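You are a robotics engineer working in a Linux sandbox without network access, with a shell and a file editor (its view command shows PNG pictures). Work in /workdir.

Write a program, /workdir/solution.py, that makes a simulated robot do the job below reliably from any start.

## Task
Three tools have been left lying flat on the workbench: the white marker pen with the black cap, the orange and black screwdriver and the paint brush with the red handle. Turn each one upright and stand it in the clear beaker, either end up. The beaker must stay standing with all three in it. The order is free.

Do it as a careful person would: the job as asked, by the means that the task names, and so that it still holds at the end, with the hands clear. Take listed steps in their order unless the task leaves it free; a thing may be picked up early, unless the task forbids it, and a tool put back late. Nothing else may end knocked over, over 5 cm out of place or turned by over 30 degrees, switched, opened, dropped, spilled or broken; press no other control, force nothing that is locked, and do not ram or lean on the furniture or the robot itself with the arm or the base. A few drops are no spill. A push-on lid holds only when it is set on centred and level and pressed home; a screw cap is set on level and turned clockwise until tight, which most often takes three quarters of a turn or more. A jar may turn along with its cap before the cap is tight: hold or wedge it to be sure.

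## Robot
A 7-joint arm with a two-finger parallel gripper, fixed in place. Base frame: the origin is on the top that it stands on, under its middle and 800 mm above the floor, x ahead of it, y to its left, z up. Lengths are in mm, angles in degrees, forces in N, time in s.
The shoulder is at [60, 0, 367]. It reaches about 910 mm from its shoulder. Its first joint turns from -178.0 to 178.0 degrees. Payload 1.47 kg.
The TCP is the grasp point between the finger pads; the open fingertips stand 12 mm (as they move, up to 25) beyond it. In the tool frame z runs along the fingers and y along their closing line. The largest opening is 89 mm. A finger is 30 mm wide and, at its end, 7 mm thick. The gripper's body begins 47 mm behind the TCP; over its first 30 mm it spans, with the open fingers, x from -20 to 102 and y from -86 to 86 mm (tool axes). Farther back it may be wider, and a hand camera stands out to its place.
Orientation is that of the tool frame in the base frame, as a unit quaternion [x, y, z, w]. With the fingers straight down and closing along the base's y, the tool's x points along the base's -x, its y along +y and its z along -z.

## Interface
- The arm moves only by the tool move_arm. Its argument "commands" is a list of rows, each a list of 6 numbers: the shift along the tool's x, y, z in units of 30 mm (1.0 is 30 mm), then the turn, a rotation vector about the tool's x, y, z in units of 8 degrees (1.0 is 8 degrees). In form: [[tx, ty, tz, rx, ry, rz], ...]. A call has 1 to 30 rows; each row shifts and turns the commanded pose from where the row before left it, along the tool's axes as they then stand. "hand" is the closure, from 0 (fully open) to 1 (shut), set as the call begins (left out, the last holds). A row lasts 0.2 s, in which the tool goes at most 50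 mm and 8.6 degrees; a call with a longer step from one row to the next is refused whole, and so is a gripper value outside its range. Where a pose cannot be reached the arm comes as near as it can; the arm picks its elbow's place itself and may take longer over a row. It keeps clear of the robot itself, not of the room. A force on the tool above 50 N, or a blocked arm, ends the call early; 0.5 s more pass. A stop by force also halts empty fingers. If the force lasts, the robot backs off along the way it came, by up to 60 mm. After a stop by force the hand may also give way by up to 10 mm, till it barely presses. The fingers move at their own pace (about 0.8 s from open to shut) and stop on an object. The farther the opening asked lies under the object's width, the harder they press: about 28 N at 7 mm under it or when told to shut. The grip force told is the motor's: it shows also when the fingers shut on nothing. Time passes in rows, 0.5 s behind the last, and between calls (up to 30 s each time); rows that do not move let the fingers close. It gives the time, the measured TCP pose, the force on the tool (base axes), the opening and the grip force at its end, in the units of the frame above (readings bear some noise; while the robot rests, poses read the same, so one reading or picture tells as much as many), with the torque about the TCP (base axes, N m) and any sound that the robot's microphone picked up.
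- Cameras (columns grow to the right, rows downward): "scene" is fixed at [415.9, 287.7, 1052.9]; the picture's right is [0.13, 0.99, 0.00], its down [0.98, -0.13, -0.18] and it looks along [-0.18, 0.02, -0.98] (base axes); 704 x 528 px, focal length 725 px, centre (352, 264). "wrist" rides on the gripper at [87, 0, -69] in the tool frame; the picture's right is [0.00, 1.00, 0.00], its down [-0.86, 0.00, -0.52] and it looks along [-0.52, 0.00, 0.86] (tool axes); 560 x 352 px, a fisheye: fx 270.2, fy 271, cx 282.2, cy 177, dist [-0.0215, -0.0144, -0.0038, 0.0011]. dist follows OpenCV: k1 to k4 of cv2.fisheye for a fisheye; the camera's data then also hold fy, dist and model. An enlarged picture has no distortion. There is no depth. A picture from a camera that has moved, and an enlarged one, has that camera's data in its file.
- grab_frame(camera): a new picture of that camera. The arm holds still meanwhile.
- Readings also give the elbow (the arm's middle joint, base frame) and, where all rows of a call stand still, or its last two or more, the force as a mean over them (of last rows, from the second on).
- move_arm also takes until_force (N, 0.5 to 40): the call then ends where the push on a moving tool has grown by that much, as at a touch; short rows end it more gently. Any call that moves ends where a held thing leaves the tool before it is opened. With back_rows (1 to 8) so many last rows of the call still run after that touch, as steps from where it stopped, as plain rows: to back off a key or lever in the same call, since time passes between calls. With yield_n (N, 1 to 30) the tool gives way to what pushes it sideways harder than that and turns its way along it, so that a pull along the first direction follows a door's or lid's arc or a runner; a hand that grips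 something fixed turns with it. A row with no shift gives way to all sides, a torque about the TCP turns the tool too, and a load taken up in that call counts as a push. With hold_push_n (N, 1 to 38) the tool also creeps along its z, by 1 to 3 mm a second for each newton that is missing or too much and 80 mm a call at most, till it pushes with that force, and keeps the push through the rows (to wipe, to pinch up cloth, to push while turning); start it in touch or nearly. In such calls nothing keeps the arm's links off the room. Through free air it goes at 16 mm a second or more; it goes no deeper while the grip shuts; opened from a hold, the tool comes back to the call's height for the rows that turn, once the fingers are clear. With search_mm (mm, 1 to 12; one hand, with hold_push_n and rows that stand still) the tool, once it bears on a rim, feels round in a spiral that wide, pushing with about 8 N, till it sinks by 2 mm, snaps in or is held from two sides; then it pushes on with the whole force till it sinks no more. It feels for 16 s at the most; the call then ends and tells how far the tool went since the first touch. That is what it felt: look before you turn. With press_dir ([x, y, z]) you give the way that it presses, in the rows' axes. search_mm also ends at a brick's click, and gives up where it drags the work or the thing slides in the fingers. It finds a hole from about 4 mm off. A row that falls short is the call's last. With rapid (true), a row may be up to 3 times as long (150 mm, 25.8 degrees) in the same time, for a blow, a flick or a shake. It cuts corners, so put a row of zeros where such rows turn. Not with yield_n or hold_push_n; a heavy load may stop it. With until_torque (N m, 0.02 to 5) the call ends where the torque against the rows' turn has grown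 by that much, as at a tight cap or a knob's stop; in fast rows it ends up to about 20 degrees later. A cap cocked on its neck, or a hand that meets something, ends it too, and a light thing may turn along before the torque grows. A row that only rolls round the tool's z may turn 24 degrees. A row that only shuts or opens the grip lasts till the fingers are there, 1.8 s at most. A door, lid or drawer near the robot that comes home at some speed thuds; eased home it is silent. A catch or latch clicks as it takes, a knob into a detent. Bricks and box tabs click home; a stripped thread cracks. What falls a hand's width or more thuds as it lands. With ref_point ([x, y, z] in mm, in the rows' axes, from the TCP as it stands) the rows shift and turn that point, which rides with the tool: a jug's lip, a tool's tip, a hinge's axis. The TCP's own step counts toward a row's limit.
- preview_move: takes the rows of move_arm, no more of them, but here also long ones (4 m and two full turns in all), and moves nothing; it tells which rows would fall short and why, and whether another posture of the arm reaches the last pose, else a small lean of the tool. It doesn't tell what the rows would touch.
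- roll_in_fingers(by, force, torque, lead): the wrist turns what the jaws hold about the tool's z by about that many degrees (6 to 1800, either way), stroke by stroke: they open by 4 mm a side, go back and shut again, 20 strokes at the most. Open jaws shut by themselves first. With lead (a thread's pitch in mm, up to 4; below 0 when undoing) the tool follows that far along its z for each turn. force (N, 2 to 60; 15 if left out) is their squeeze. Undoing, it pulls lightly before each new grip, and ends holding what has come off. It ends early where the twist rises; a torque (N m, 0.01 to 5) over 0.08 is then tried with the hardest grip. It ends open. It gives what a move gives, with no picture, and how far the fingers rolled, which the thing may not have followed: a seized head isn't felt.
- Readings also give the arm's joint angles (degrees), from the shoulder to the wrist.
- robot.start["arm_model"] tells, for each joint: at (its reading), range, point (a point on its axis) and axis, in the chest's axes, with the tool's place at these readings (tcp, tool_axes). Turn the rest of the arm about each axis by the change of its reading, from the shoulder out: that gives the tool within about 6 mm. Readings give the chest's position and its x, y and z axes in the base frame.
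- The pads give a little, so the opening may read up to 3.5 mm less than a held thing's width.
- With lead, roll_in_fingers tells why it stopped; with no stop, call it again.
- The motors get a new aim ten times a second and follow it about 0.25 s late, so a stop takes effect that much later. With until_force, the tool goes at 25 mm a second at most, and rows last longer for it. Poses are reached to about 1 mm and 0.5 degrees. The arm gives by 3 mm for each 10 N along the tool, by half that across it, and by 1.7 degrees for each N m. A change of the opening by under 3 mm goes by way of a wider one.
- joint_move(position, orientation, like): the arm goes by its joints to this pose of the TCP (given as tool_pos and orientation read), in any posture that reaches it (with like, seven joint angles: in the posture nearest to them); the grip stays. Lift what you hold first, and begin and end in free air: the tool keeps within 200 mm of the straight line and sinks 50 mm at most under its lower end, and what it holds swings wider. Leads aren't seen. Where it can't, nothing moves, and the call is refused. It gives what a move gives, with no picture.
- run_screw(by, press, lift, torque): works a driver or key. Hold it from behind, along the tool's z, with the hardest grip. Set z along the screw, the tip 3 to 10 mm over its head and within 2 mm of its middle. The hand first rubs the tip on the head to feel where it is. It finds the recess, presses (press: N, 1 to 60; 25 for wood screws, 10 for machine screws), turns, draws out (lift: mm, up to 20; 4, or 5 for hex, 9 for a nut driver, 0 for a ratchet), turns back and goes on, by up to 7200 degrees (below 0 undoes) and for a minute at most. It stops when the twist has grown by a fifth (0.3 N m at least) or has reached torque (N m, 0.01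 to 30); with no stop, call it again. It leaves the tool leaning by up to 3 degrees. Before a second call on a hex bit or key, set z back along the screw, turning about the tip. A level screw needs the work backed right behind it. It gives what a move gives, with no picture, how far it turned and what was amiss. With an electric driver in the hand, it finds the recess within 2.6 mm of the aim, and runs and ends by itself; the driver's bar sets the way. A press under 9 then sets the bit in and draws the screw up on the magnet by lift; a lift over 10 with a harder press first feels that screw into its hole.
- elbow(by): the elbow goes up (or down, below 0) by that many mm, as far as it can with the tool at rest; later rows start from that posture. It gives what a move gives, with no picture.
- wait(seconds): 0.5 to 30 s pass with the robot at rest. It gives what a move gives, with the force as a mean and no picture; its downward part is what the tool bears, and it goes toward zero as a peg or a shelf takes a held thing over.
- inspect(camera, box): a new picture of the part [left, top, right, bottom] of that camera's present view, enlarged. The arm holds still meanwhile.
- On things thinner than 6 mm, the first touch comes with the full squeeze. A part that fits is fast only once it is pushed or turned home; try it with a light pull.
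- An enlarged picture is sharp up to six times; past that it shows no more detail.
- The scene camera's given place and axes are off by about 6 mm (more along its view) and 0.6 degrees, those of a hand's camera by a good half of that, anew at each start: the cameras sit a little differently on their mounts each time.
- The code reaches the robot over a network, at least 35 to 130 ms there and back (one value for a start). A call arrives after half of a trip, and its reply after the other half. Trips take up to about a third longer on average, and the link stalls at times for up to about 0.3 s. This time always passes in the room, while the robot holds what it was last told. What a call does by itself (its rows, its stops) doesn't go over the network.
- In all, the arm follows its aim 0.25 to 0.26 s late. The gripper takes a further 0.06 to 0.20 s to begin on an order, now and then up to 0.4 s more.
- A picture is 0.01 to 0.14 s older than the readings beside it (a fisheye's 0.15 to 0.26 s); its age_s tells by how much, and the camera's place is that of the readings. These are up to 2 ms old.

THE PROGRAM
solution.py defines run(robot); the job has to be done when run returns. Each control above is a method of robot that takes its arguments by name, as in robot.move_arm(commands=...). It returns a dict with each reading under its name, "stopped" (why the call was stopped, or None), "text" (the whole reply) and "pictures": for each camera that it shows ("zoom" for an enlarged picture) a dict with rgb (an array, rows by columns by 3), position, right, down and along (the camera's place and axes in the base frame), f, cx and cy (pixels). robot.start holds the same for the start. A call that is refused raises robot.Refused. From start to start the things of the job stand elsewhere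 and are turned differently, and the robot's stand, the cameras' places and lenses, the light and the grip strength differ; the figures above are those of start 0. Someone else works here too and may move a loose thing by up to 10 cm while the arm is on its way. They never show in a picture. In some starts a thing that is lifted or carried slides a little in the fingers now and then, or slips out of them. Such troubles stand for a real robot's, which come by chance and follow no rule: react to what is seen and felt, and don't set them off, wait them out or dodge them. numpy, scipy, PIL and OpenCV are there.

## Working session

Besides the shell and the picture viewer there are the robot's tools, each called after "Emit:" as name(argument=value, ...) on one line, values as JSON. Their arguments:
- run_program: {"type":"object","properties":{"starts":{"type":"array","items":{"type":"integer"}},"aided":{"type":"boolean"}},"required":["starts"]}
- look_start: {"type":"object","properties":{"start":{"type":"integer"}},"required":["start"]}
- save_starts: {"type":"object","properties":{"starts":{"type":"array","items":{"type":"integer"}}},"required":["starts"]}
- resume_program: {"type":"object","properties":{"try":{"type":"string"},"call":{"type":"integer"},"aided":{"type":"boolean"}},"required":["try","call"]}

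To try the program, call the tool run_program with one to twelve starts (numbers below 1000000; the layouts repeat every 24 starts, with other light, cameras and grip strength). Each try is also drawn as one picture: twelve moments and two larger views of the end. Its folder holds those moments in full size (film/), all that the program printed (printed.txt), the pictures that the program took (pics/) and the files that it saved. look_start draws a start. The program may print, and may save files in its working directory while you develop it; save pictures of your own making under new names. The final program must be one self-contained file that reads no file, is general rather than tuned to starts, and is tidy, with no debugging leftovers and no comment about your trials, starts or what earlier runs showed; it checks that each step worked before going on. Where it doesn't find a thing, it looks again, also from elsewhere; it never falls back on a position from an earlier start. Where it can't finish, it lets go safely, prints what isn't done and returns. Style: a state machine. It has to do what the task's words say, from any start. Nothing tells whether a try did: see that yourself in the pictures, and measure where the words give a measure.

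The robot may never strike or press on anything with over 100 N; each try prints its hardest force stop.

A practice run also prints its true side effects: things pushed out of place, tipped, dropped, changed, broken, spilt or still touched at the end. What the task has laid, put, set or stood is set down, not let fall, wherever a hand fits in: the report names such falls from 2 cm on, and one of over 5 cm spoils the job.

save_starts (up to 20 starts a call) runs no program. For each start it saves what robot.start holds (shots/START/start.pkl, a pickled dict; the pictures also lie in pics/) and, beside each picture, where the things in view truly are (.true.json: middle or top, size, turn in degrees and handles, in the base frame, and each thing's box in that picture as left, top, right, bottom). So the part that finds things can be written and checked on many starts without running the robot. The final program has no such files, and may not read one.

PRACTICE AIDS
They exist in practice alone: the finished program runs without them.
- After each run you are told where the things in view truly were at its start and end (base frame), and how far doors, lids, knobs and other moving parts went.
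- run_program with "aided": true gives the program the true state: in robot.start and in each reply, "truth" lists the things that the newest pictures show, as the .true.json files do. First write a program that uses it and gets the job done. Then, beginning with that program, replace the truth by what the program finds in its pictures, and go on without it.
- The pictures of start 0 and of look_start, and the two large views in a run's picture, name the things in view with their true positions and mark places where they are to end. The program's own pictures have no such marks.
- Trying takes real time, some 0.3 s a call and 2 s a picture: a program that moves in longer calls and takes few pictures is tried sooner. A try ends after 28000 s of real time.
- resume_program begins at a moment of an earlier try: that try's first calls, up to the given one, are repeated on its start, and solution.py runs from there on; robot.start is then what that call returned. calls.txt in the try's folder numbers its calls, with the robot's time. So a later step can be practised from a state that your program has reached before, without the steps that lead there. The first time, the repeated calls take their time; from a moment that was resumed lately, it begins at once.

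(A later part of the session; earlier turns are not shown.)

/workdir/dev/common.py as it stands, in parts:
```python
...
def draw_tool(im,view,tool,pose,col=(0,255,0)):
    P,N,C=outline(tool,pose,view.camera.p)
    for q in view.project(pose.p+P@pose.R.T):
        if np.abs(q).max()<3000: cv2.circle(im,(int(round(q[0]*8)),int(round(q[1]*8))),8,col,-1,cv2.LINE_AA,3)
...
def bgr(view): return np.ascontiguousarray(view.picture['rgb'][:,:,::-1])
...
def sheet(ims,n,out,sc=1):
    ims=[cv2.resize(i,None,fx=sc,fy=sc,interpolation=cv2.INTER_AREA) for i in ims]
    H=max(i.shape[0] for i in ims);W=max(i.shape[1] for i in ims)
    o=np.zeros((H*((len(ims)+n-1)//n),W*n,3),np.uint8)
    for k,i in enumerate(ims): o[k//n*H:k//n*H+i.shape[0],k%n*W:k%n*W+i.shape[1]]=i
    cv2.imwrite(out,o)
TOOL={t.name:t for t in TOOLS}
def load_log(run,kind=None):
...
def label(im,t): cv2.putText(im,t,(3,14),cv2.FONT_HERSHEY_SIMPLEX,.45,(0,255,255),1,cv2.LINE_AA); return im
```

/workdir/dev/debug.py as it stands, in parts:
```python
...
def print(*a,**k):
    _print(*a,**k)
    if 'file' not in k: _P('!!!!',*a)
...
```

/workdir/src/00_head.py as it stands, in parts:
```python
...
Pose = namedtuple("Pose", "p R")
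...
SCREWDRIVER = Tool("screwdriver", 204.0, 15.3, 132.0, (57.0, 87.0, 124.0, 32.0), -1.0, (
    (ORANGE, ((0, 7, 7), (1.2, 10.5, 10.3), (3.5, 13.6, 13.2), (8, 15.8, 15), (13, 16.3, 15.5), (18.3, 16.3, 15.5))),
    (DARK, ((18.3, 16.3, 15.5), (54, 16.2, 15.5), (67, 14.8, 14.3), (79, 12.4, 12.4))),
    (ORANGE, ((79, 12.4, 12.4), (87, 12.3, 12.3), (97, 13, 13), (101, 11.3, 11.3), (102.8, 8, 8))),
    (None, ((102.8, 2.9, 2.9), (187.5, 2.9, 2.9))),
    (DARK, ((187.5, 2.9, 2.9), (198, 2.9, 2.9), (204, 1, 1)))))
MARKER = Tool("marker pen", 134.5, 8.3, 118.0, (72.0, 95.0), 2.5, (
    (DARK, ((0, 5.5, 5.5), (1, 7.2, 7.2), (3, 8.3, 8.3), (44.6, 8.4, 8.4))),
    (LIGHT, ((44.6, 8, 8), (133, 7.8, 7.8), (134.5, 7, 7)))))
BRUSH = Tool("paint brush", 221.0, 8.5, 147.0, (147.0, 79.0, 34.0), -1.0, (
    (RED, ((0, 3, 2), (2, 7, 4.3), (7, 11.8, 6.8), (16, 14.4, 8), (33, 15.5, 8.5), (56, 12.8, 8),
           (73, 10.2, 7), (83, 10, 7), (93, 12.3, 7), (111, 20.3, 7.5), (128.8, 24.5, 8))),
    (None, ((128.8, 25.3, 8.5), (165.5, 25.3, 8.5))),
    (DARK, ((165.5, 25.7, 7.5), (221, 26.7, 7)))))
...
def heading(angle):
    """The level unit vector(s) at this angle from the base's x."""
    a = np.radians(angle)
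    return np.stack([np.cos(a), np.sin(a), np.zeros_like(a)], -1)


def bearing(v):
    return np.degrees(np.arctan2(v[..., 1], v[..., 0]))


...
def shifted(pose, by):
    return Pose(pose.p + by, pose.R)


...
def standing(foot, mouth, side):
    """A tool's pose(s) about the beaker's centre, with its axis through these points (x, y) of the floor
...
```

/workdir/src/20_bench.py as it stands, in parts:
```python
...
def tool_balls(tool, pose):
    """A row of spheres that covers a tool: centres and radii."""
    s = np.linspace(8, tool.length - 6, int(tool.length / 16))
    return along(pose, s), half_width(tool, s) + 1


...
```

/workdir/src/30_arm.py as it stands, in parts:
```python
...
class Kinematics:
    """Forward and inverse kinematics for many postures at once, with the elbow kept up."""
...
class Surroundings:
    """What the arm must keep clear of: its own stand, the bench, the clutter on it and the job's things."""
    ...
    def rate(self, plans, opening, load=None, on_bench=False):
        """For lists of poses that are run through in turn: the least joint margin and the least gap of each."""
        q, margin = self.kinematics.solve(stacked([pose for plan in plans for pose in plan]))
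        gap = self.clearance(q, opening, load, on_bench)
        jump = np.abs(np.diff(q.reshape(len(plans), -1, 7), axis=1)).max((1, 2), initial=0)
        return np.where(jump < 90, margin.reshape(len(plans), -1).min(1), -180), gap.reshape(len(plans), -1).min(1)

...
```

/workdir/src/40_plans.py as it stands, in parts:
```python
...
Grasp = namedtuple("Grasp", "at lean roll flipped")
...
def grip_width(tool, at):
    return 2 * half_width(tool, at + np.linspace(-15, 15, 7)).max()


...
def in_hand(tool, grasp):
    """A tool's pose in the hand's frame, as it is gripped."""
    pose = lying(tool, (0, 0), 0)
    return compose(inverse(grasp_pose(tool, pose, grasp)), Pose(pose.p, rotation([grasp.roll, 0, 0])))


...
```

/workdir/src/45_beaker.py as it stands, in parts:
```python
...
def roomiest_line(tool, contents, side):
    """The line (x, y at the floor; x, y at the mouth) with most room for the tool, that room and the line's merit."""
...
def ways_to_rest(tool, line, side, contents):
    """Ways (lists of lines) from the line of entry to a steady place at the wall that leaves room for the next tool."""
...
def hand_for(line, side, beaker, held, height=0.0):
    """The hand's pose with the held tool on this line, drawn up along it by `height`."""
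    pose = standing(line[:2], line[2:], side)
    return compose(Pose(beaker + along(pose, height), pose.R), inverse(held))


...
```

Emit:
run_program(starts=[5,6,11,10,7,9], aided=true)

```text
start 5: the program ran to its end; ended at 568 s after 342 calls; force stops 0; side effects: none; picture: runs/010_start5/film.png
truly, at the start (base frame, mm): marker pen middle [459.0, 376.0, 8.0], turned -135.0 degrees; lab beaker middle [235.0, 363.0, 48.0], turned 66.0 degrees; cross screwdriver middle [247.0, 248.0, 15.0], turned -135.0 degrees; grease brush middle [511.0, 578.0, 8.0], turned -34.0 degrees; clip jaw middle [355.0, 87.0, 13.0], turned to -0.0 degrees (shut 0.0, open 20.0); housing lid middle [495.0, 212.0, 56.0], turned -132.0 degrees; clip jaw middle [432.0, 93.0, 13.0], turned to -0.0 degrees (shut 0.0, open 20.0); mounting clip middle [361.0, 99.0, 10.0], turned -115.0 degrees; clip jaw middle [428.0, 6.0, 13.0], turned to -0.0 degrees (shut 0.0, open 20.0); mounting clip middle [445.0, 92.0, 10.0], turned 175.0 degrees; mounting clip middle [421.0, 18.0, 10.0], turned -60.0 degrees; spacer middle [343.0, 11.0, 8.0], turned -95.0 degrees; housing lid middle [576.0, 138.0, 56.0], turned -140.0 degrees; module housing middle [498.0, 216.0, 26.0], turned -132.0 degrees; spacer middle [258.0, -25.0, 8.0], turned -135.0 degrees; module housing middle [580.0, 142.0, 26.0], turned -140.0 degrees
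truly, at the end (base frame, mm): marker pen middle [225.0, 345.0, 79.0], turned 145.0 degrees; lab beaker middle [233.0, 364.0, 48.0], turned 67.0 degrees; cross screwdriver middle [225.0, 367.0, 105.0], turned -8.0 degrees; grease brush middle [248.0, 373.0, 114.0], turned -162.0 degrees; marker cap middle [238.0, 347.0, 28.0], turned 145.0 degrees
truly, parts that move: clip jaw turns from 0 (shut) to 20 (open) degrees: -0 at the start, -0 to -0 on the way, -0 at the end; clip jaw turns from 0 (shut) to 20 (open) degrees: -0 at the start, -0 to -0 on the way, -0 at the end; clip jaw turns from 0 (shut) to 20 (open) degrees: -0 at the start, -0 to -0 on the way, -0 at the end; parts scale tare button slides from 0 (shut) to 2 (open) mm: -0 at the start, -0 to -0 on the way, -0 at the end; clip jaw turns from 0 (shut) to 20 (open) degrees: -0 at the start, -0 to -0 on the way, -0 at the end
The paint brush has slipped out of the fingers.
The paint brush has slipped out of the fingers.
{'survey': 21, 'choose': 21, 'calibrate': 1, 'approach': 19, 'grip': 6, 'lay_down': 2, 'let_go': 1, 'carry': 3, 'aim': 3, 'insert': 3, 'release': 3, 'draw_back': 3, 'check': 5, 'after_drop': 2, 'finish': 1, 'report': 1} 342 calls

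start 6: the program ran to its end; ended at 767 s after 454 calls; force stops 0; side effects: none; picture: runs/010_start6/film.png
truly, at the start (base frame, mm): marker pen middle [459.0, 376.0, 8.0], turned -135.0 degrees; lab beaker middle [357.0, 444.0, 48.0], turned -20.0 degrees; cross screwdriver middle [231.0, 302.0, 15.0], turned -160.0 degrees; grease brush middle [535.0, 518.0, 8.0], turned -142.0 degrees; housing lid middle [495.0, 212.0, 56.0], turned -132.0 degrees; mounting clip middle [361.0, 99.0, 10.0], turned -115.0 degrees; clip jaw middle [355.0, 87.0, 13.0], turned to -0.0 degrees (shut 0.0, open 20.0); marker cap middle [497.0, 339.0, 8.0], turned -135.0 degrees; module housing middle [498.0, 216.0, 26.0], turned -132.0 degrees; clip jaw middle [432.0, 93.0, 13.0], turned to -0.0 degrees (shut 0.0, open 20.0); mounting clip middle [445.0, 92.0, 10.0], turned 175.0 degrees
truly, at the end (base frame, mm): marker pen middle [369.0, 426.0, 79.0], turned 85.0 degrees; lab beaker middle [349.0, 416.0, 48.0], turned -5.0 degrees; cross screwdriver middle [344.0, 398.0, 103.0], turned -153.0 degrees; grease brush middle [352.0, 434.0, 110.0], turned 53.0 degrees
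truly, parts that move: clip jaw turns from 0 (shut) to 20 (open) degrees: -0 at the start, -0 to -0 on the way, -0 at the end; clip jaw turns from 0 (shut) to 20 (open) degrees: -0 at the start, -0 to -0 on the way, -0 at the end; parts scale tare button slides from 0 (shut) to 2 (open) mm: -0 at the start, -0 to -0 on the way, -0 at the end; clip jaw turns from 0 (shut) to 20 (open) degrees: -0 at the start, -0 to -0 on the way, -0 at the end; clip jaw turns from 0 (shut) to 20 (open) degrees: -0 at the start, -0 to -0 on the way, -0 at the end
The marker pen has slipped out of the fingers.
The paint brush has not reached the beaker's floor.
The paint brush has not reached the beaker's floor.
The marker pen has slipped out of the fingers.
The paint brush has slipped out of the fingers.
The paint brush has slipped out of the fingers.
{'survey': 15, 'choose': 15, 'calibrate': 1, 'approach': 12, 'grip': 12, 'carry': 6, 'aim': 6, 'insert': 6, 'release': 4, 'draw_back': 4, 'check': 13, 'lay_down': 7, 'let_go': 5, 'after_drop': 4, 'withdraw': 3, 'put_back': 3, 'take_out': 1, 'finish': 1, 'report': 1} 454 calls

start 11: the program ran to its end; ended at 672 s after 448 calls; force stops 0; side effects: none; picture: runs/010_start11/film.png
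truly, at the start (base frame, mm): marker pen middle [423.0, 340.0, 8.0], turned -135.0 degrees; lab beaker middle [280.0, 404.0, 48.0], turned 90.0 degrees; cross screwdriver middle [213.0, 274.0, 15.0], turned -70.0 degrees; grease brush middle [481.0, 496.0, 8.0], turned -35.0 degrees; housing lid middle [459.0, 176.0, 56.0], turned -132.0 degrees; housing lid middle [540.0, 103.0, 56.0], turned -140.0 degrees; module housing middle [463.0, 180.0, 26.0], turned -132.0 degrees; module housing middle [544.0, 106.0, 26.0], turned -140.0 degrees; clip jaw middle [396.0, 58.0, 13.0], turned to -0.0 degrees (shut 0.0, open 20.0); mounting clip middle [410.0, 57.0, 10.0], turned 175.0 degrees; marker cap middle [462.0, 304.0, 8.0], turned -135.0 degrees; mounting clip middle [325.0, 64.0, 10.0], turned -115.0 degrees; clip jaw middle [319.0, 51.0, 13.0], turned to -0.0 degrees (shut 0.0, open 20.0); mounting clip middle [385.0, -18.0, 10.0], turned -60.0 degrees; clip jaw middle [392.0, -30.0, 13.0], turned to -0.0 degrees (shut 0.0, open 20.0); test card middle [573.0, 297.0, 0.0], turned -131.0 degrees
truly, at the end (base frame, mm): marker pen middle [296.0, 386.0, 79.0], turned -40.0 degrees; lab beaker middle [282.0, 403.0, 48.0], turned 90.0 degrees; cross screwdriver middle [186.0, 216.0, 15.0], turned -72.0 degrees; grease brush middle [284.0, 401.0, 114.0], turned -53.0 degrees
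truly, parts that move: clip jaw turns from 0 (shut) to 20 (open) degrees: -0 at the start, -0 to -0 on the way, -0 at the end; clip jaw turns from 0 (shut) to 20 (open) degrees: -0 at the start, -0 to -0 on the way, -0 at the end; clip jaw turns from 0 (shut) to 20 (open) degrees: -0 at the start, -0 to -0 on the way, -0 at the end; parts scale tare button slides from 0 (shut) to 2 (open) mm: -0 at the start, -0 to -0 on the way, -0 at the end; clip jaw turns from 0 (shut) to 20 (open) degrees: -0 at the start, -0 to -0 on the way, -0 at the end
Not done: the screwdriver is not in the beaker; too many attempts failed.
{'survey': 37, 'choose': 37, 'calibrate': 1, 'approach': 35, 'grip': 3, 'lay_down': 1, 'let_go': 1, 'carry': 2, 'aim': 2, 'insert': 2, 'release': 2, 'draw_back': 2, 'check': 2, 'finish': 1, 'report': 1} 448 calls

start 10: the program ran to its end; ended at 680 s after 390 calls; force stops 0; side effects: screwdriver on the floor; marker on the floor; marker/cap on the floor; beaker broken; picture: runs/010_start10/film.png
truly, at the start (base frame, mm): marker pen middle [459.0, 376.0, 8.0], turned -135.0 degrees; lab beaker middle [333.0, 435.0, 48.0], turned -55.0 degrees; cross screwdriver middle [208.0, 199.0, 15.0], turned -58.0 degrees; grease brush middle [518.0, 525.0, 8.0], turned 158.0 degrees
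truly, at the end (base frame, mm): marker pen middle [143.0, 554.0, -791.0], turned -162.0 degrees; lab beaker middle [4285.0, -5123.0, -60800.0], turned -138.0 degrees; cross screwdriver middle [98.0, 563.0, -787.0], turned 112.0 degrees; grease brush middle [512.0, 464.0, 8.0], turned -104.0 degrees
truly, parts that move: parts scale tare button slides from 0 (shut) to 2 (open) mm: -0 at the start, -0 to -0 on the way, -0 at the end; clip jaw turns from 0 (shut) to 20 (open) degrees: -0 at the start, -0 to -0 on the way, -0 at the end; clip jaw turns from 0 (shut) to 20 (open) degrees: -0 at the start, -0 to -0 on the way, -0 at the end; clip jaw turns from 0 (shut) to 20 (open) degrees: -0 at the start, -0 to -0 on the way, -0 at the end; clip jaw turns from 0 (shut) to 20 (open) degrees: -0 at the start, -0 to -0 on the way, -0 at the end
The paint brush has not reached the beaker's floor.
The arm is held up: no clear way
The arm is held up: no clear way
The arm is held up: no clear way
The arm is held up: no clear way
The arm is held up: no clear way
The arm is held up: no clear way
The arm is held up: no clear way
The arm is held up: no clear way
The arm is held up: no clear way
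The arm is held up: no clear way
Not done: the screwdriver is not in the beaker; too much went wrong.
Not done: the marker pen is not in the beaker; too much went wrong.
Not done: the paint brush is not in the beaker; too much went wrong.
{'survey': 26, 'choose': 5, 'calibrate': 2, 'approach': 3, 'grip': 3, 'carry': 3, 'aim': 3, 'insert': 3, 'release': 2, 'draw_back': 2, 'check': 3, 'withdraw': 1, 'put_back': 1, 'lay_down': 1, 'let_go': 1, 'search': 10, 'after_block': 9, 'give_up': 1, 'finish': 1, 'report': 1} 390 calls

start 7: the program ran to its end; ended at 711 s after 451 calls; force stops 0; side effects: none; picture: runs/010_start7/film.png
truly, at the start (base frame, mm): marker pen middle [494.0, 411.0, 8.0], turned -135.0 degrees; lab beaker middle [391.0, 306.0, 48.0], turned -156.0 degrees; cross screwdriver middle [222.0, 290.0, 15.0], turned -126.0 degrees; grease brush middle [546.0, 618.0, 8.0], turned 70.0 degrees; housing lid middle [530.0, 247.0, 56.0], turned -132.0 degrees; clip jaw middle [390.0, 122.0, 13.0], turned to -0.0 degrees (shut 0.0, open 20.0); module housing middle [534.0, 251.0, 26.0], turned -132.0 degrees; mounting clip middle [396.0, 134.0, 10.0], turned -115.0 degrees; clip jaw middle [467.0, 129.0, 13.0], turned to -0.0 degrees (shut 0.0, open 20.0); housing lid middle [611.0, 173.0, 56.0], turned -140.0 degrees; mounting clip middle [481.0, 127.0, 10.0], turned 175.0 degrees; marker cap middle [533.0, 374.0, 8.0], turned -135.0 degrees
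truly, at the end (base frame, mm): marker pen middle [421.0, 297.0, 75.0], turned 166.0 degrees; lab beaker middle [422.0, 311.0, 48.0], turned -157.0 degrees; cross screwdriver middle [299.0, 334.0, 15.0], turned -125.0 degrees; grease brush middle [393.0, 316.0, 111.0], turned 164.0 degrees
truly, parts that move: clip jaw turns from 0 (shut) to 20 (open) degrees: -0 at the start, -0 to -0 on the way, -0 at the end; clip jaw turns from 0 (shut) to 20 (open) degrees: -0 at the start, -0 to -0 on the way, -0 at the end; clip jaw turns from 0 (shut) to 20 (open) degrees: -0 at the start, -0 to -0 on the way, -0 at the end; parts scale tare button slides from 0 (shut) to 2 (open) mm: -0 at the start, -0 to -0 on the way, -0 at the end; clip jaw turns from 0 (shut) to 20 (open) degrees: -0 at the start, -0 to -0 on the way, -0 at the end
Not done: the screwdriver is not in the beaker; too many attempts failed.
{'survey': 37, 'choose': 37, 'calibrate': 1, 'approach': 35, 'grip': 3, 'carry': 2, 'aim': 2, 'insert': 2, 'release': 2, 'draw_back': 2, 'check': 3, 'lay_down': 1, 'let_go': 1, 'finish': 1, 'report': 1} 451 calls

start 9: the program ran to its end; ended at 676 s after 426 calls; force stops 0; side effects: none; picture: runs/010_start9/film.png
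truly, at the start (base frame, mm): marker pen middle [494.0, 411.0, 8.0], turned -135.0 degrees; lab beaker middle [373.0, 414.0, 48.0], turned 146.0 degrees; cross screwdriver middle [276.0, 263.0, 15.0], turned -124.0 degrees; grease brush middle [460.0, 576.0, 8.0], turned -155.0 degrees; housing lid middle [530.0, 247.0, 56.0], turned -132.0 degrees; marker cap middle [533.0, 374.0, 8.0], turned -135.0 degrees; module housing middle [534.0, 251.0, 26.0], turned -132.0 degrees; housing lid middle [611.0, 173.0, 56.0], turned -140.0 degrees; mounting clip middle [396.0, 134.0, 10.0], turned -115.0 degrees; clip jaw middle [390.0, 122.0, 13.0], turned to -0.0 degrees (shut 0.0, open 20.0); clip jaw middle [467.0, 129.0, 13.0], turned to -0.0 degrees (shut 0.0, open 20.0); mounting clip middle [481.0, 127.0, 10.0], turned 175.0 degrees; test card middle [643.0, 368.0, 0.0], turned -131.0 degrees; module housing middle [615.0, 177.0, 26.0], turned -140.0 degrees
truly, at the end (base frame, mm): marker pen middle [442.0, 318.0, 79.0], turned -48.0 degrees; lab beaker middle [432.0, 335.0, 48.0], turned 147.0 degrees; cross screwdriver middle [279.0, 263.0, 15.0], turned -121.0 degrees; grease brush middle [415.0, 360.0, 113.0], turned 120.0 degrees
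truly, parts that move: clip jaw turns from 0 (shut) to 20 (open) degrees: -0 at the start, -0 to -0 on the way, -0 at the end; clip jaw turns from 0 (shut) to 20 (open) degrees: -0 at the start, -0 to -0 on the way, -0 at the end; parts scale tare button slides from 0 (shut) to 2 (open) mm: -0 at the start, -0 to -0 on the way, -0 at the end; clip jaw turns from 0 (shut) to 20 (open) degrees: -0 at the start, -0 to -0 on the way, -0 at the end; clip jaw turns from 0 (shut) to 20 (open) degrees: -0 at the start, -0 to -0 on the way, -0 at the end
The screwdriver has slipped out of the fingers.
Not done: the screwdriver is not in the beaker; too many attempts failed.
{'survey': 35, 'choose': 35, 'calibrate': 2, 'approach': 32, 'grip': 3, 'after_drop': 1, 'carry': 2, 'aim': 2, 'insert': 2, 'release': 2, 'draw_back': 2, 'check': 2, 'finish': 1, 'report': 1} 426 calls
```

```bash
cd /workdir && cut -c1-170 runs/010_start9/trace.txt | sed -n 18,50p; echo; cut -c1-170 runs/010_start7/trace.txt | sed -n 16,42p; echo;  grep -A3 "== approach" runs/010_start5/trace.txt | cut -c1-170 | head -40
```

```text
      beaker [431.5 340.4] q 0.97/6 last 0.97 err [4.1 1.3]
      beaker [427.9 344.7] q 0.64/6 last 0.64 err [0.6 5.6]
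      beaker [423.2 338.2] q 0.98/6 last 0.98 err [-4.1 -1. ]
      calibrated [427.2 339.3   0. ] (array([3.5, 1.9, 4.4]), [-0.04, 0.03, 0.09]) err [-0.1  0.2]
      beaker [421.8 335.5] q 0.66/6 last 0.66 err [-5.5 -3.6]
   52 #28 == survey  
      beaker [427.2 339.3] q 0.66/6 last 0.66 err [-0.1  0.2]
      lying screwdriver (array([336.7, 348.9]), -125) q 0.79/1 last 0.79 err [1.2 0.6 0.3] tilt 0.0 (true 0)
      lying marker pen (array([545.6, 356.3]), 134) q 0.70/1 last 0.70 err [-0.9 -0.5  0.3] tilt 0.0 (true 0)
      lying paint brush (array([561.6, 621.4]), -155) q 0.97/1 last 0.97 err [-1.3 -3.5  0.5] tilt 0.0 (true 0)
   53 #30 == choose  
   53 #30 == approach screwdriver ((57.0, -12, 0, False), 'RELAY')
      lying screwdriver (array([334.3, 349.8]), -124) q 0.67/1 last 0.67 err [-0.4  0.9  0.3] tilt 0.0 (true 0)
      lying screwdriver None q 0.59/5 last 0.15 
   66 #38 == survey screwdriver 
      beaker [427.2 339.3] q 0.66/6 last 0.66 err [-0.1  0.2]
      lying screwdriver (array([336.7, 348.9]), -125) q 0.81/1 last 0.81 err [1.2 0.5 0.3] tilt 0.0 (true 0)
      lying marker pen (array([545.9, 356.5]), 135) q 0.63/1 last 0.63 err [-1.9 -1.5  0.3] tilt 0.0 (true 0)
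      lying paint brush (array([561.6, 621.4]), -155) q 0.97/1 last 0.97 err [-1.3 -3.5  0.5] tilt 0.0 (true 0)
   69 #40 == choose screwdriver 
   69 #40 == approach screwdriver ((57.0, -12, 0, False), 'RELAY')
      lying screwdriver (array([333.9, 349.6]), -124) q 0.67/1 last 0.67 err [-0.8  0.7  0.3] tilt 0.0 (true 0)
      lying screwdriver None q 0.57/5 last 0.05 
   83 #48 == survey screwdriver 
      beaker [427.2 339.3] q 0.66/6 last 0.66 err [-0.1  0.2]
      lying screwdriver (array([336.7, 348.9]), -125) q 0.79/1 last 0.79 err [1.2 0.6 0.3] tilt 0.0 (true 0)
      lying marker pen (array([545.9, 356.6]), 135) q 0.64/1 last 0.64 err [-1.9 -1.5  0.3] tilt 0.0 (true 0)
      lying paint brush (array([561.7, 621.4]), -155) q 0.97/1 last 0.97 err [-1.3 -3.5  0.5] tilt 0.0 (true 0)
   86 #50 == choose screwdriver 
   86 #50 == approach screwdriver ((57.0, -12, 0, False), 'RELAY')
      lying screwdriver (array([333.2, 348.7]), -124) q 0.75/1 last 0.75 err [-1.5 -0.1  0.3] tilt 0.0 (true 0)
      lying screwdriver None q 0.56/5 last 0.23 
   98 #58 == survey screwdriver 

      lying marker pen (array([548.7, 355.9]), 134) q 0.68/1 last 0.68 err [ 2.3 -0.7  0.3] tilt 0.0 (true 0)
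      lying paint brush (array([508.1, 511.3]), 70) q 1.00/1 last 1.00 err [1.3 0.4 0.5] tilt 0.0 (true 0)
   32 #16 == choose  
   32 #16 == approach screwdriver ((57.0, -12, 0, False), 'RELAY')
      lying screwdriver (array([283.8, 374.3]), -126) q 0.73/1 last 0.73 err [0.3 0.4 0.3] tilt 0.0 (true 0)
      lying screwdriver (array([356. , 421.8]), -124) q 0.86/5 last 0.49 err [-1.2  1.6  0.3] tilt 0.0 (true 0)
   44 #24 == survey screwdriver 
      beaker [389.5 304.2] q 0.57/6 last 0.57 err [ 0.3 -1. ]
      lying screwdriver (array([357.2, 417.8]), -125) q 0.79/5 last 0.22 err [-1.2 -1.5  0.3] tilt 0.0 (true 0)
      lying marker pen (array([549. , 356.1]), 135) q 0.67/1 last 0.67 err [ 1.3 -1.8  0.3] tilt 0.0 (true 0)
      lying paint brush (array([508.1, 511.3]), 70) q 1.00/1 last 1.00 err [1.3 0.4 0.5] tilt 0.0 (true 0)
   46 #26 == choose screwdriver 
   46 #26 == approach screwdriver ((57.0, -38, 15, False), 'RELAY')
      lying screwdriver (array([358.9, 420.8]), -125) q 0.72/1 last 0.72 err [0.6 1.3 0.3] tilt 0.0 (true 0)
      lying screwdriver None q 0.14/3 last 0.01 
   60 #34 == survey screwdriver 
      beaker [389.5 304.2] q 0.57/6 last 0.57 err [ 0.3 -1. ]
      lying screwdriver (array([357.1, 417.9]), -125) q 0.81/1 last 0.81 err [-1.1 -1.5  0.3] tilt 0.0 (true 0)
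      lying marker pen (array([548.7, 355.9]), 134) q 0.68/1 last 0.68 err [ 2.3 -0.7  0.3] tilt 0.0 (true 0)
      lying paint brush (array([508.1, 511.3]), 70) q 1.00/1 last 1.00 err [1.3 0.4 0.5] tilt 0.0 (true 0)
   63 #36 == choose screwdriver 
   63 #36 == approach screwdriver ((57.0, -38, 15, False), 'RELAY')
      lying screwdriver (array([359.2, 420.6]), -125) q 0.71/1 last 0.71 err [0.6 1.4 0.3] tilt 0.0 (true 0)
      lying screwdriver None q 0.16/2 last 0.06 
   76 #44 == survey screwdriver 
      beaker [389.5 304.2] q 0.58/6 last 0.58 err [ 0.3 -1. ]
      lying screwdriver (array([357.1, 417.9]), -125) q 0.82/1 last 0.82 err [-1.1 -1.5  0.3] tilt 0.0 (true 0)

   30 #16 == approach screwdriver ((124.0, -25, 0, False), 'RELAY')
      lying screwdriver (array([322.5, 321.7]), -135) q 0.86/1 last 0.86 err [1.9 0.2 0.3] tilt 0.0 (true 0)
      lying screwdriver None q 0.52/5 last 0.17 
   42 #24 == survey screwdriver 
--
   45 #26 == approach screwdriver ((124.0, -25, -7, False), 'RELAY')
      lying screwdriver (array([322.5, 321.8]), -135) q 0.86/1 last 0.86 err [1.9 0.3 0.3] tilt 0.0 (true 0)
      lying screwdriver None q 0.53/5 last 0.18 
   58 #34 == survey screwdriver 
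--
   62 #36 == approach screwdriver ((124.0, -25, 0, False), 'RELAY')
      lying screwdriver (array([322.4, 321.7]), -135) q 0.86/1 last 0.86 err [1.6 0.3 0.3] tilt 0.0 (true 0)
      lying screwdriver None q 0.50/5 last 0.31 
   75 #44 == survey screwdriver 
--
   78 #46 == approach screwdriver ((124.0, -25, 0, False), 'RELAY')
      lying screwdriver (array([322.4, 321.9]), -135) q 0.86/1 last 0.86 err [1.8 0.3 0.3] tilt 0.0 (true 0)
      lying screwdriver None q 0.44/5 last 0.18 
   90 #54 == survey screwdriver 
--
   93 #56 == approach screwdriver ((124.0, -25, -7, False), 'RELAY')
      lying screwdriver (array([322.6, 322. ]), -135) q 0.86/1 last 0.86 err [1.9 0.5 0.3] tilt 0.0 (true 0)
      lying screwdriver None q 0.52/5 last 0.07 
  106 #64 == survey screwdriver 
--
  109 #66 == approach screwdriver ((124.0, -25, -7, False), 'RELAY')
      lying screwdriver (array([322.4, 321.7]), -135) q 0.85/1 last 0.85 err [1.8 0.2 0.3] tilt 0.0 (true 0)
      lying screwdriver None q 0.52/5 last 0.20 
  122 #74 == survey screwdriver 
--
  124 #76 == approach screwdriver ((124.0, -25, 0, False), 'RELAY')
      lying screwdriver (array([322.5, 321.9]), -135) q 0.86/1 last 0.86 err [1.9 0.4 0.3] tilt 0.0 (true 0)
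      lying screwdriver None q 0.51/5 last 0.08 
  137 #84 == survey screwdriver 
--
  140 #86 == approach screwdriver ((124.0, -25, 0, False), 'RELAY')
      lying screwdriver (array([322.5, 321.9]), -135) q 0.85/1 last 0.85 err [1.8 0.5 0.3] tilt 0.0 (true 0)
      lying screwdriver None q 0.52/5 last 0.17 
  154 #94 == survey screwdriver 
--
```

```bash
cd /workdir && cut -c1-200 runs/010_start10/trace.txt | sed -n 16,112p
```

```text
   29 #15 == choose  
   29 #15 == calibrate  
      beaker [300.2 358.2] q 0.96/6 last 0.96 err [-3.9  0.8]
      beaker [304.3 353.6] q 0.69/6 last 0.69 err [ 0.1 -3.8]
      beaker [308.9 356.7] q 0.96/6 last 0.96 err [ 4.7 -0.6]
      calibrated [304.6 357.6   0. ] (array([-1.5, -3.5,  1.1]), [0.09, -0.08, -0.03]) err [0.4 0.2]
      beaker [310.9 365. ] q 0.64/6 last 0.64 err [6.7 7.6]
   50 #27 == survey  
      beaker [304.6 357.6] q 0.65/6 last 0.65 err [0.4 0.2]
      lying screwdriver (array([153.8, 287.2]), -57) q 0.84/1 last 0.84 err [1.8 0.5 0.3] tilt 0.0 (true 0)
      lying marker pen (array([513.4, 322.1]), 136) q 0.72/1 last 0.72 err [ 0.3 -1.3  0.3] tilt 0.0 (true 0)
      lying paint brush (array([624. , 483.1]), 159) q 0.92/1 last 0.92 err [-0.2 -0.3  0.5] tilt 0.0 (true 0)
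   50 #29 == choose  
   50 #29 == approach screwdriver ((132.0, 42, -12, False), '')
      lying screwdriver (array([153.3, 286.6]), -58) q 0.94/1 last 0.94 err [ 0.6 -0.5  0.3] tilt 0.0 (true 0)
      lying screwdriver (array([152.9, 286.8]), -57) q 0.89/1 last 0.89 err [0.8 0.1 0.3] tilt 0.0 (true 0)
   63 #37 == grip screwdriver 
      held q 0.94 foot moved [ 0.6 -0.3  3.5] turn [0.  1.5 0.2] err [ 1.3 -0.7  0.1] tilt -1.6 (true 0)
   70 #45 == carry screwdriver 
      route: top 255 inland 128 turn 171.0
      held q 0.89 foot moved [-5.5  0.9  2.7] turn [ 0.   1.2 -0.2] err [-0.4 -1.4  1.2] tilt 89.3 (true 92)
      beaker [305.4 357.1] q 0.78/6 last 0.78 err [ 1.2 -0.3]
   78 #48 == aim screwdriver (np.float64(-30.0), array([-0.2,  0.1, -0.3,  0.2]), array([-13.7,   7.9, -13.7,   7.9]), 'room', np.float64(14.4))
      held q 0.89 foot moved [-13.    0.3   1.9] turn [ 0.   0.8 -0.1] err [-0.4 -0.5  0.7] tilt 90.0 (true 92)
      beaker [304.9 357.2] q 0.51/6 last 0.50 err [ 0.8 -0.2]
   84 #54 == insert screwdriver 
      held q 0.88 foot moved [-16.1   0.3   3.4] turn [-0.   1.5 -0.1] err [ 0.4 -0.2  0.9] tilt 89.3 (true 92)
      beaker [304.8 356.7] q 0.76/6 last 0.75 err [ 0.7 -0.7]
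   94 #58 == release screwdriver 
      [stop] #60 move_arm stopped in row 10: the force on the tool changed by as much  F [-0.5, 0.2, -0.6] z 157.1 w 5.9
   99 #60 == draw_back screwdriver 
  104 #63 == survey screwdriver 
      beaker [302.2 358.1] q 0.51/6 last 0.51 err [-0.  -0.3]
      lying marker pen (array([513.4, 322.1]), 136) q 0.75/1 last 0.75 err [ 0.2 -1.3  0.3] tilt 0.0 (true 0)
      lying paint brush (array([623.9, 483.1]), 159) q 0.92/1 last 0.92 err [-0.2 -0.3  0.5] tilt 0.0 (true 0)
  109 #66 == check screwdriver 
      beaker [302.5 357.5] q 0.70/6 last 0.68 err [ 0.4 -0.9]
      beaker [303.5 358.3] q 0.69/6 last 0.69 err [ 1.3 -0. ]
      standing screwdriver q 0.85 foot [-11.9   7.7   1.4] mouth [-12.6   8.1] was [-14.1   8.5] [-14.3   8.7] err [-2.9  1.   0.4] tilt 89.5 (true 93)
  120 #72 == choose screwdriver 
      most room for marker pen 6.0
  120 #72 == approach marker pen ((118.0, 42, 0, False), '')
      lying marker pen (array([513.2, 321.7]), 135) q 0.88/1 last 0.88 err [ 0.9 -0.9  0.3] tilt 0.0 (true 0)
      lying marker pen (array([513. , 321.6]), 135) q 0.87/1 last 0.87 err [ 0.8 -0.8  0.3] tilt 0.0 (true 0)
  132 #80 == grip marker pen 
      held q 0.80 foot moved [-0.1  0.9  1.4] turn [-0.   0.7 -0.8] err [ 0.5 -0.6  0.5] tilt -0.9 (true 0)
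  140 #88 == carry marker pen 
      route: top 180 inland 125 turn 113.0
      held q 0.82 foot moved [0.7 1.2 1.2] turn [-0.   0.6 -0.6] err [ 0.7 -0.4 -0.2] tilt 89.8 (true 89)
      beaker [303.  358.4] q 0.71/6 last 0.71 err [0.8 0. ]
  146 #91 == aim marker pen (np.float64(-30.0), array([14. , -8.5, 14. , -7.8]), array([19.5,  9. ,  9.8, 19. ]), 'room', np.float64(6.0))
      held q 0.83 foot moved [0.6 0.5 1.8] turn [-0.   0.9 -0.4] err [ 0.8 -0.7  0.3] tilt 89.7 (true 89)
      beaker [303.7 357. ] q 0.60/6 last 0.60 err [ 1.5 -1.4]
  151 #95 == insert marker pen 
      held q 0.77 foot moved [0.6 0.5 2.7] turn [ 0.   1.3 -0.4] err [ 0.5 -0.5 -0.3] tilt 89.4 (true 89)
      beaker [302.2 358. ] q 0.58/6 last 0.58 err [ 0.1 -0.4]
  161 #99 == release marker pen 
      [stop] #101 move_arm stopped in row 8: the force on the tool changed by as much a F [0.4, -0.4, 0.2] z 130.5 w 16.8
  167 #101 == draw_back marker pen 
  171 #104 == survey marker pen 
      beaker [302.7 359.2] q 0.46/6 last 0.46 err [-0.5 -0.2]
      lying paint brush (array([623.9, 483.1]), 159) q 0.92/1 last 0.92 err [-0.2 -0.3  0.5] tilt 0.0 (true 0)
  177 #107 == check marker pen 
      beaker [303.3 358.2] q 0.68/6 last 0.68 err [ 0.1 -1.2]
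      beaker [303.7 359.2] q 0.67/6 last 0.65 err [ 0.5 -0.2]
      standing marker pen q 0.80 foot [17.5  9.2  5.6] mouth [ 5.4 22.5] was [20.6  8.8] [10.7 18.6] err [0.7 0.2 0.5] tilt 78.4 (true 78)
      standing screwdriver q 0.71 foot [-12.3   7.3   1.9] mouth [-13.5   7.6] was [-11.9   7.7] [-12.6   8.1] err [-3.3  0.3  0.9] tilt 89.2 (true 93)
  188 #113 == choose marker pen 
      most room for paint brush 4.2
  188 #113 == approach paint brush ((147.0, 42, 0, False), '')
      lying paint brush (array([624.3, 482.7]), 159) q 0.97/1 last 0.97 err [ 0.2 -0.6  0.5] tilt 0.0 (true 0)
      lying paint brush (array([624.5, 482.2]), 158) q 0.71/1 last 0.71 err [ 0.6 -0.6  0.5] tilt 0.0 (true 0)
  199 #121 == grip paint brush 
      held q 1.00 foot moved [ 0.7 -1.1 -0.5] turn [-0.  -0.2  0.4] err [ 0.3 -0.8  0.4] tilt 0.4 (true 0)
  207 #129 == carry paint brush 
      route: top 223 inland 28 turn 155.0
      held q 1.00 foot moved [ 1.4  0.  -4.5] turn [-0.  -1.7  0.2] err [-0.   0.3 -0.2] tilt 88.4 (true 90)
      beaker [302.9 360. ] q 0.65/6 last 0.65 err [-0.3  0.6]
  215 #132 == aim paint brush (np.float64(120.0), array([  7.7, -14.5,   8.1, -14.2]), array([  7.7, -14.5,   8.1, -14.2]), 'room', np.float64(4.2))
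      held q 0.99 foot moved [ 1.6 -0.2 -3.9] turn [-0.  -1.5  0.2] err [ 0.8 -0.   0.5] tilt 89.8 (true 89)
      beaker [304.4 357.6] q 0.40/6 last 0.36 err [ 1.2 -1.8]
  222 #138 == insert paint brush 
      [stop] #140 move_arm stopped in row 19: the force on the tool changed by as much  F [1.1, 0.0, -0.6] z 164.6 w 51.3
      [stop] #141 move_arm stopped in row 2: the force on the tool changed by as much a F [-0.2, 0.2, 1.5] z 164.3 w 51.3
      held q 0.47 foot moved [ 38.8   1.  -97.4] turn [  0.  -41.7  -0.4] err [ 10.5 -17.6   8. ] tilt 49.6 (true 89)
      beaker [302.6 360. ] q 0.58/6 last 0.57 err [-0.6  0.6]
!!!! The paint brush has not reached the beaker's floor.
  232 #143 == withdraw paint brush 
  237 #145 == put_back paint brush 
  237 #145 == lay_down paint brush 
      route: top 356 inland 23 turn 140.0
      [sound] ['heard: crash, thud, thud, thud']
      [stop] #150 move_arm stopped in row 5: the force on the tool changed by as much a F [-0.2, 0.8, 0.8] z 28.6 w 50.6
  250 #150 == let_go paint brush 
  254 #153 == survey paint brush 
      beaker None q 0.14/6 last 0.00 
      lying paint brush (array([541. , 573.3]), -105) q 0.98/1 last 0.98 err [ 0.4 -1.   0.5] tilt 0.0 (true 0)
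```

```bash
cd /workdir && cat > dev/t_pics.py <<'E'
# usage: t_pics.py run:kind:i,j,k ...   draws logged fits
exec(open('/workdir/dev/common.py').read())
ims=[]
for a in sys.argv[1:]:
    run,kind,idx=a.split(':'); L=[e for e in load_log('runs/'+run,kind) if e['views'][0].rgb.shape[1]!=704]
    for i in idx.split(','):
        e=L[int(i)]
        for v in e['views']:
            im=bgr(v)
            if 'tool' in e:
                T=TOOL[e['tool']]; off=e.get('beaker',0)
                if e['prior']: draw_tool(im,v,T,shifted(Pose(*e['prior']),off),(255,200,0))
                if e['result']: draw_tool(im,v,T,shifted(Pose(*e['result']),off))
            ims.append(label(im,v.file[5:16]+v.file[-13:-9]))
print(ims[0].shape); sheet(ims,4,'dev/t.png',480/ims[0].shape[0])
E
python dev/t_pics.py 010_start9:lying:0,1 010_start7:lying:3 010_start5:lying:1 010_start11:lying:1 010_start10:held:-3,-2,-1; grep -m3 "== approach" runs/010_start11/trace.txt
```

```text
(560, 560, 3)
   31 #17 == approach screwdriver ((132.0, 42, -12, False), '')
   48 #29 == approach screwdriver ((57.0, -25, 7, False), 'RELAY')
   64 #39 == approach screwdriver ((57.0, -25, 7, False), 'RELAY')
```

View /workdir/dev/t.png

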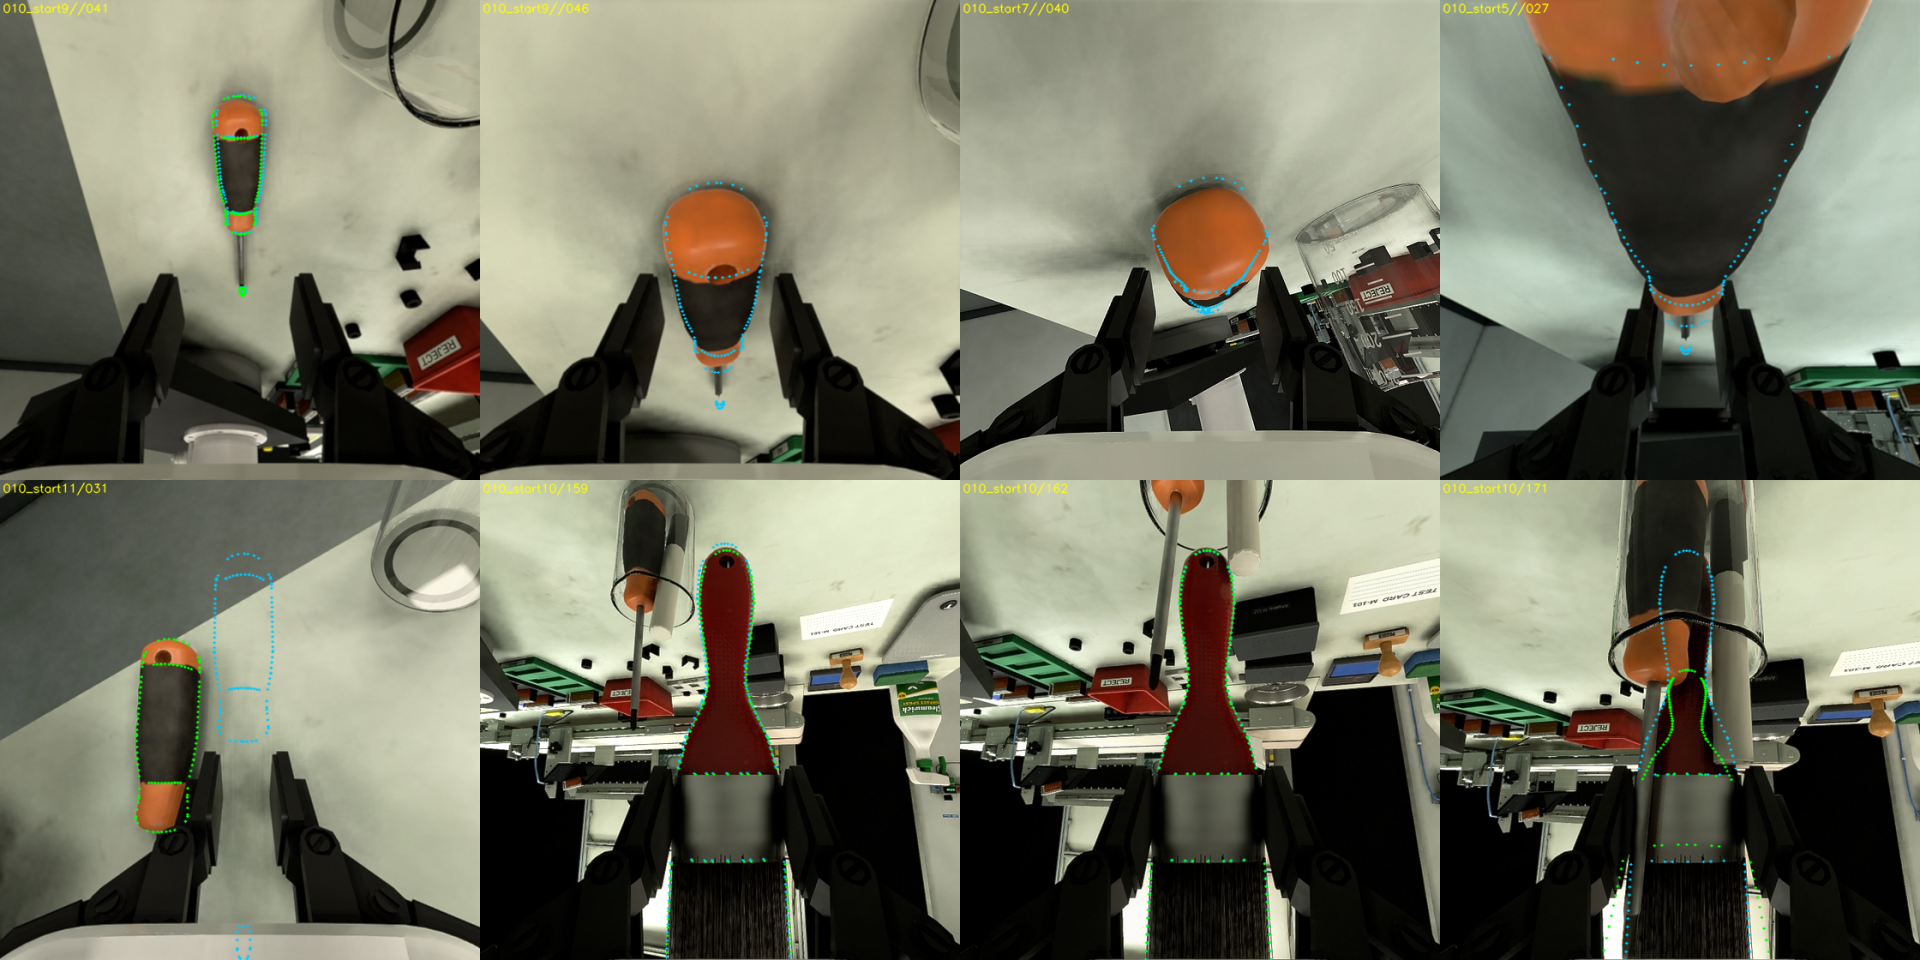

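```bash
cd /workdir && cat > dev/t_ins.py <<'E'
exec(open('/workdir/dev/common.py').read())
s=pickle.load(open(f'shots/10/start.pkl','rb')); K=Kinematics(s)
b=np.array([302.9,360,0]); st={}
for tool,pose in ((SCREWDRIVER,standing(np.array([-12.3,7.3]),np.array([-13.5,7.6]),-30.)),(MARKER,standing(np.array([17.5,9.2]),np.array([5.4,22.5]),-30.)),(BRUSH,None)):
    S=Surroundings(K,None,b,[tool_balls(t,shifted(p,b)) for t,p in st.items()])
    held=in_hand(tool,Grasp(tool.grip,42,0,False)); print(tool.name, 'bearing of beaker',bearing(b-K.shoulder))
    for side in np.arange(-180,180,15.):
        line,room,merit=roomiest_line(tool,st,side); o=[]
        for way in ways_to_rest(tool,line,side,st):
            rest=hand_for(way[-1],side,b,held)
            m,g=S.rate([[hand_for(line,side,b,held,h) for h in (110,55,0)]+[rest,shifted(rest,80*heading(side))]],grip_width(tool,tool.grip)+8)
            o.append((round(m[0]),round(g[0],1)))
        print('  ',side,'room %.1f'%room,*o) 
    st[tool]=pose
E
python dev/t_ins.py | sed 's/np.float64//g' | pr -3 -t -w 170
```

```text
screwdriver bearing of beaker 55.99514377794985		 marker pen bearing of beaker 55.99514377794985		  paint brush bearing of beaker 55.99514377794985
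   -180.0 room 14.4 (30, (24.5))			    -180.0 room 6.1 (29, (-13.4)) (29, (-13.4))		     -180.0 room 0.5 (32, (-7.4))
   -165.0 room 14.4 (21, (24.5))			    -165.0 room 6.1 (21, (-8.2)) (20, (-8.2))		     -165.0 room -0.1 (21, (-6.0))
   -150.0 room 14.4 (0, (24.5))				    -150.0 room 6.1 (-4, (-3.1)) (-4, (-7.5))		     -150.0 room -0.5 (0, (-3.0))
   -135.0 room 14.4 (-28, (14.1))			    -135.0 room 6.1 (-32, (-3.2)) (-32, (-24.0))	     -135.0 room -1.0 (-29, (-5.0))
   -120.0 room 14.4 (-180, (-5.6))			    -120.0 room 6.1 (-180, (-6.6)) (-180, (-55.0))	     -120.0 room -1.1 (-180, (-22.8))
   -105.0 room 14.4 (-12, (24.5))			    -105.0 room 6.1 (-28, (-9.1)) (-29, (7.5))		     -105.0 room 0.5 (-7, (20.3))
   -90.0 room 14.4 (14, (24.5))				    -90.0 room 6.1 (5, (-6.8)) (-1, (8.3))		     -90.0 room 2.0 (13, (23.9))
   -75.0 room 14.5 (26, (24.5))				    -75.0 room 6.1 (22, (-3.0)) (19, (9.0))		     -75.0 room 3.2 (24, (26.6))
   -60.0 room 14.3 (35, (24.4))				    -60.0 room 6.1 (30, (1.5)) (29, (9.5))		     -60.0 room 4.2 (35, (30.2))
   -45.0 room 14.5 (45, (24.5))				    -45.0 room 6.1 (40, (4.0)) (37, (9.9))		     -45.0 room 3.2 (50, (29.9))
   -30.0 room 14.4 (54, (24.5))				    -30.0 room 6.1 (50, (7.6)) (46, (7.8))		     -30.0 room 2.2 (62, (23.9))
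   -15.0 room 14.4 (60, (24.5))				    -15.0 room 6.1 (57, (9.9)) (54, (4.2))		     -15.0 room 1.2 (51, (17.7))
   0.0 room 14.4 (52, (24.5))				    0.0 room 6.1 (46, (9.5)) (57, (1.5))		     0.0 room 0.5 (41, (11.1))
   15.0 room 14.4 (44, (24.5))				    15.0 room 6.1 (32, (9.0)) (49, (-2.6))		     15.0 room -0.1 (13, (6.3))
   30.0 room 14.4 (36, (24.5))				    30.0 room 6.1 (-180, (8.4)) (41, (-6.3))		     30.0 room -0.5 (25, (-3.2))
   45.0 room 14.4 (28, (24.5))				    45.0 room 6.1 (-180, (7.6)) (35, (-8.9))		     45.0 room -1.0 (-180, (-4.6))
   60.0 room 14.4 (23, (24.5))				    60.0 room 6.1 (-180, (5.2)) (31, (-6.9))		     60.0 room -1.1 (-180, (-8.0))
   75.0 room 14.4 (32, (24.5))				    75.0 room 6.1 (-180, (0.8)) (32, (-3.5))		     75.0 room 0.5 (33, (3.7))
   90.0 room 14.4 (40, (24.5))				    90.0 room 6.1 (-180, (-4.3)) (37, (-4.3))		     90.0 room 2.0 (41, (6.0))
   105.0 room 14.5 (48, (24.5))				    105.0 room 6.1 (24, (-11.7)) (44, (-11.7))		     105.0 room 3.2 (48, (8.4))
   120.0 room 14.3 (56, (24.5))				    120.0 room 6.1 (39, (-10.7)) (50, (-10.7))		     120.0 room 4.2 (57, (11.0))
   135.0 room 14.5 (59, (24.5))				    135.0 room 6.1 (49, (-3.1)) (58, (-8.0))		     135.0 room 3.2 (62, (9.6))
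   150.0 room 14.4 (49, (24.5))				    150.0 room 6.1 (48, (-6.4)) (48, (-6.6))		     150.0 room 2.2 (54, (7.0))
   165.0 room 14.4 (40, (24.5))				    165.0 room 6.1 (38, (-8.0)) (38, (-6.9))		     165.0 room 1.2 (44, (-0.5))
```

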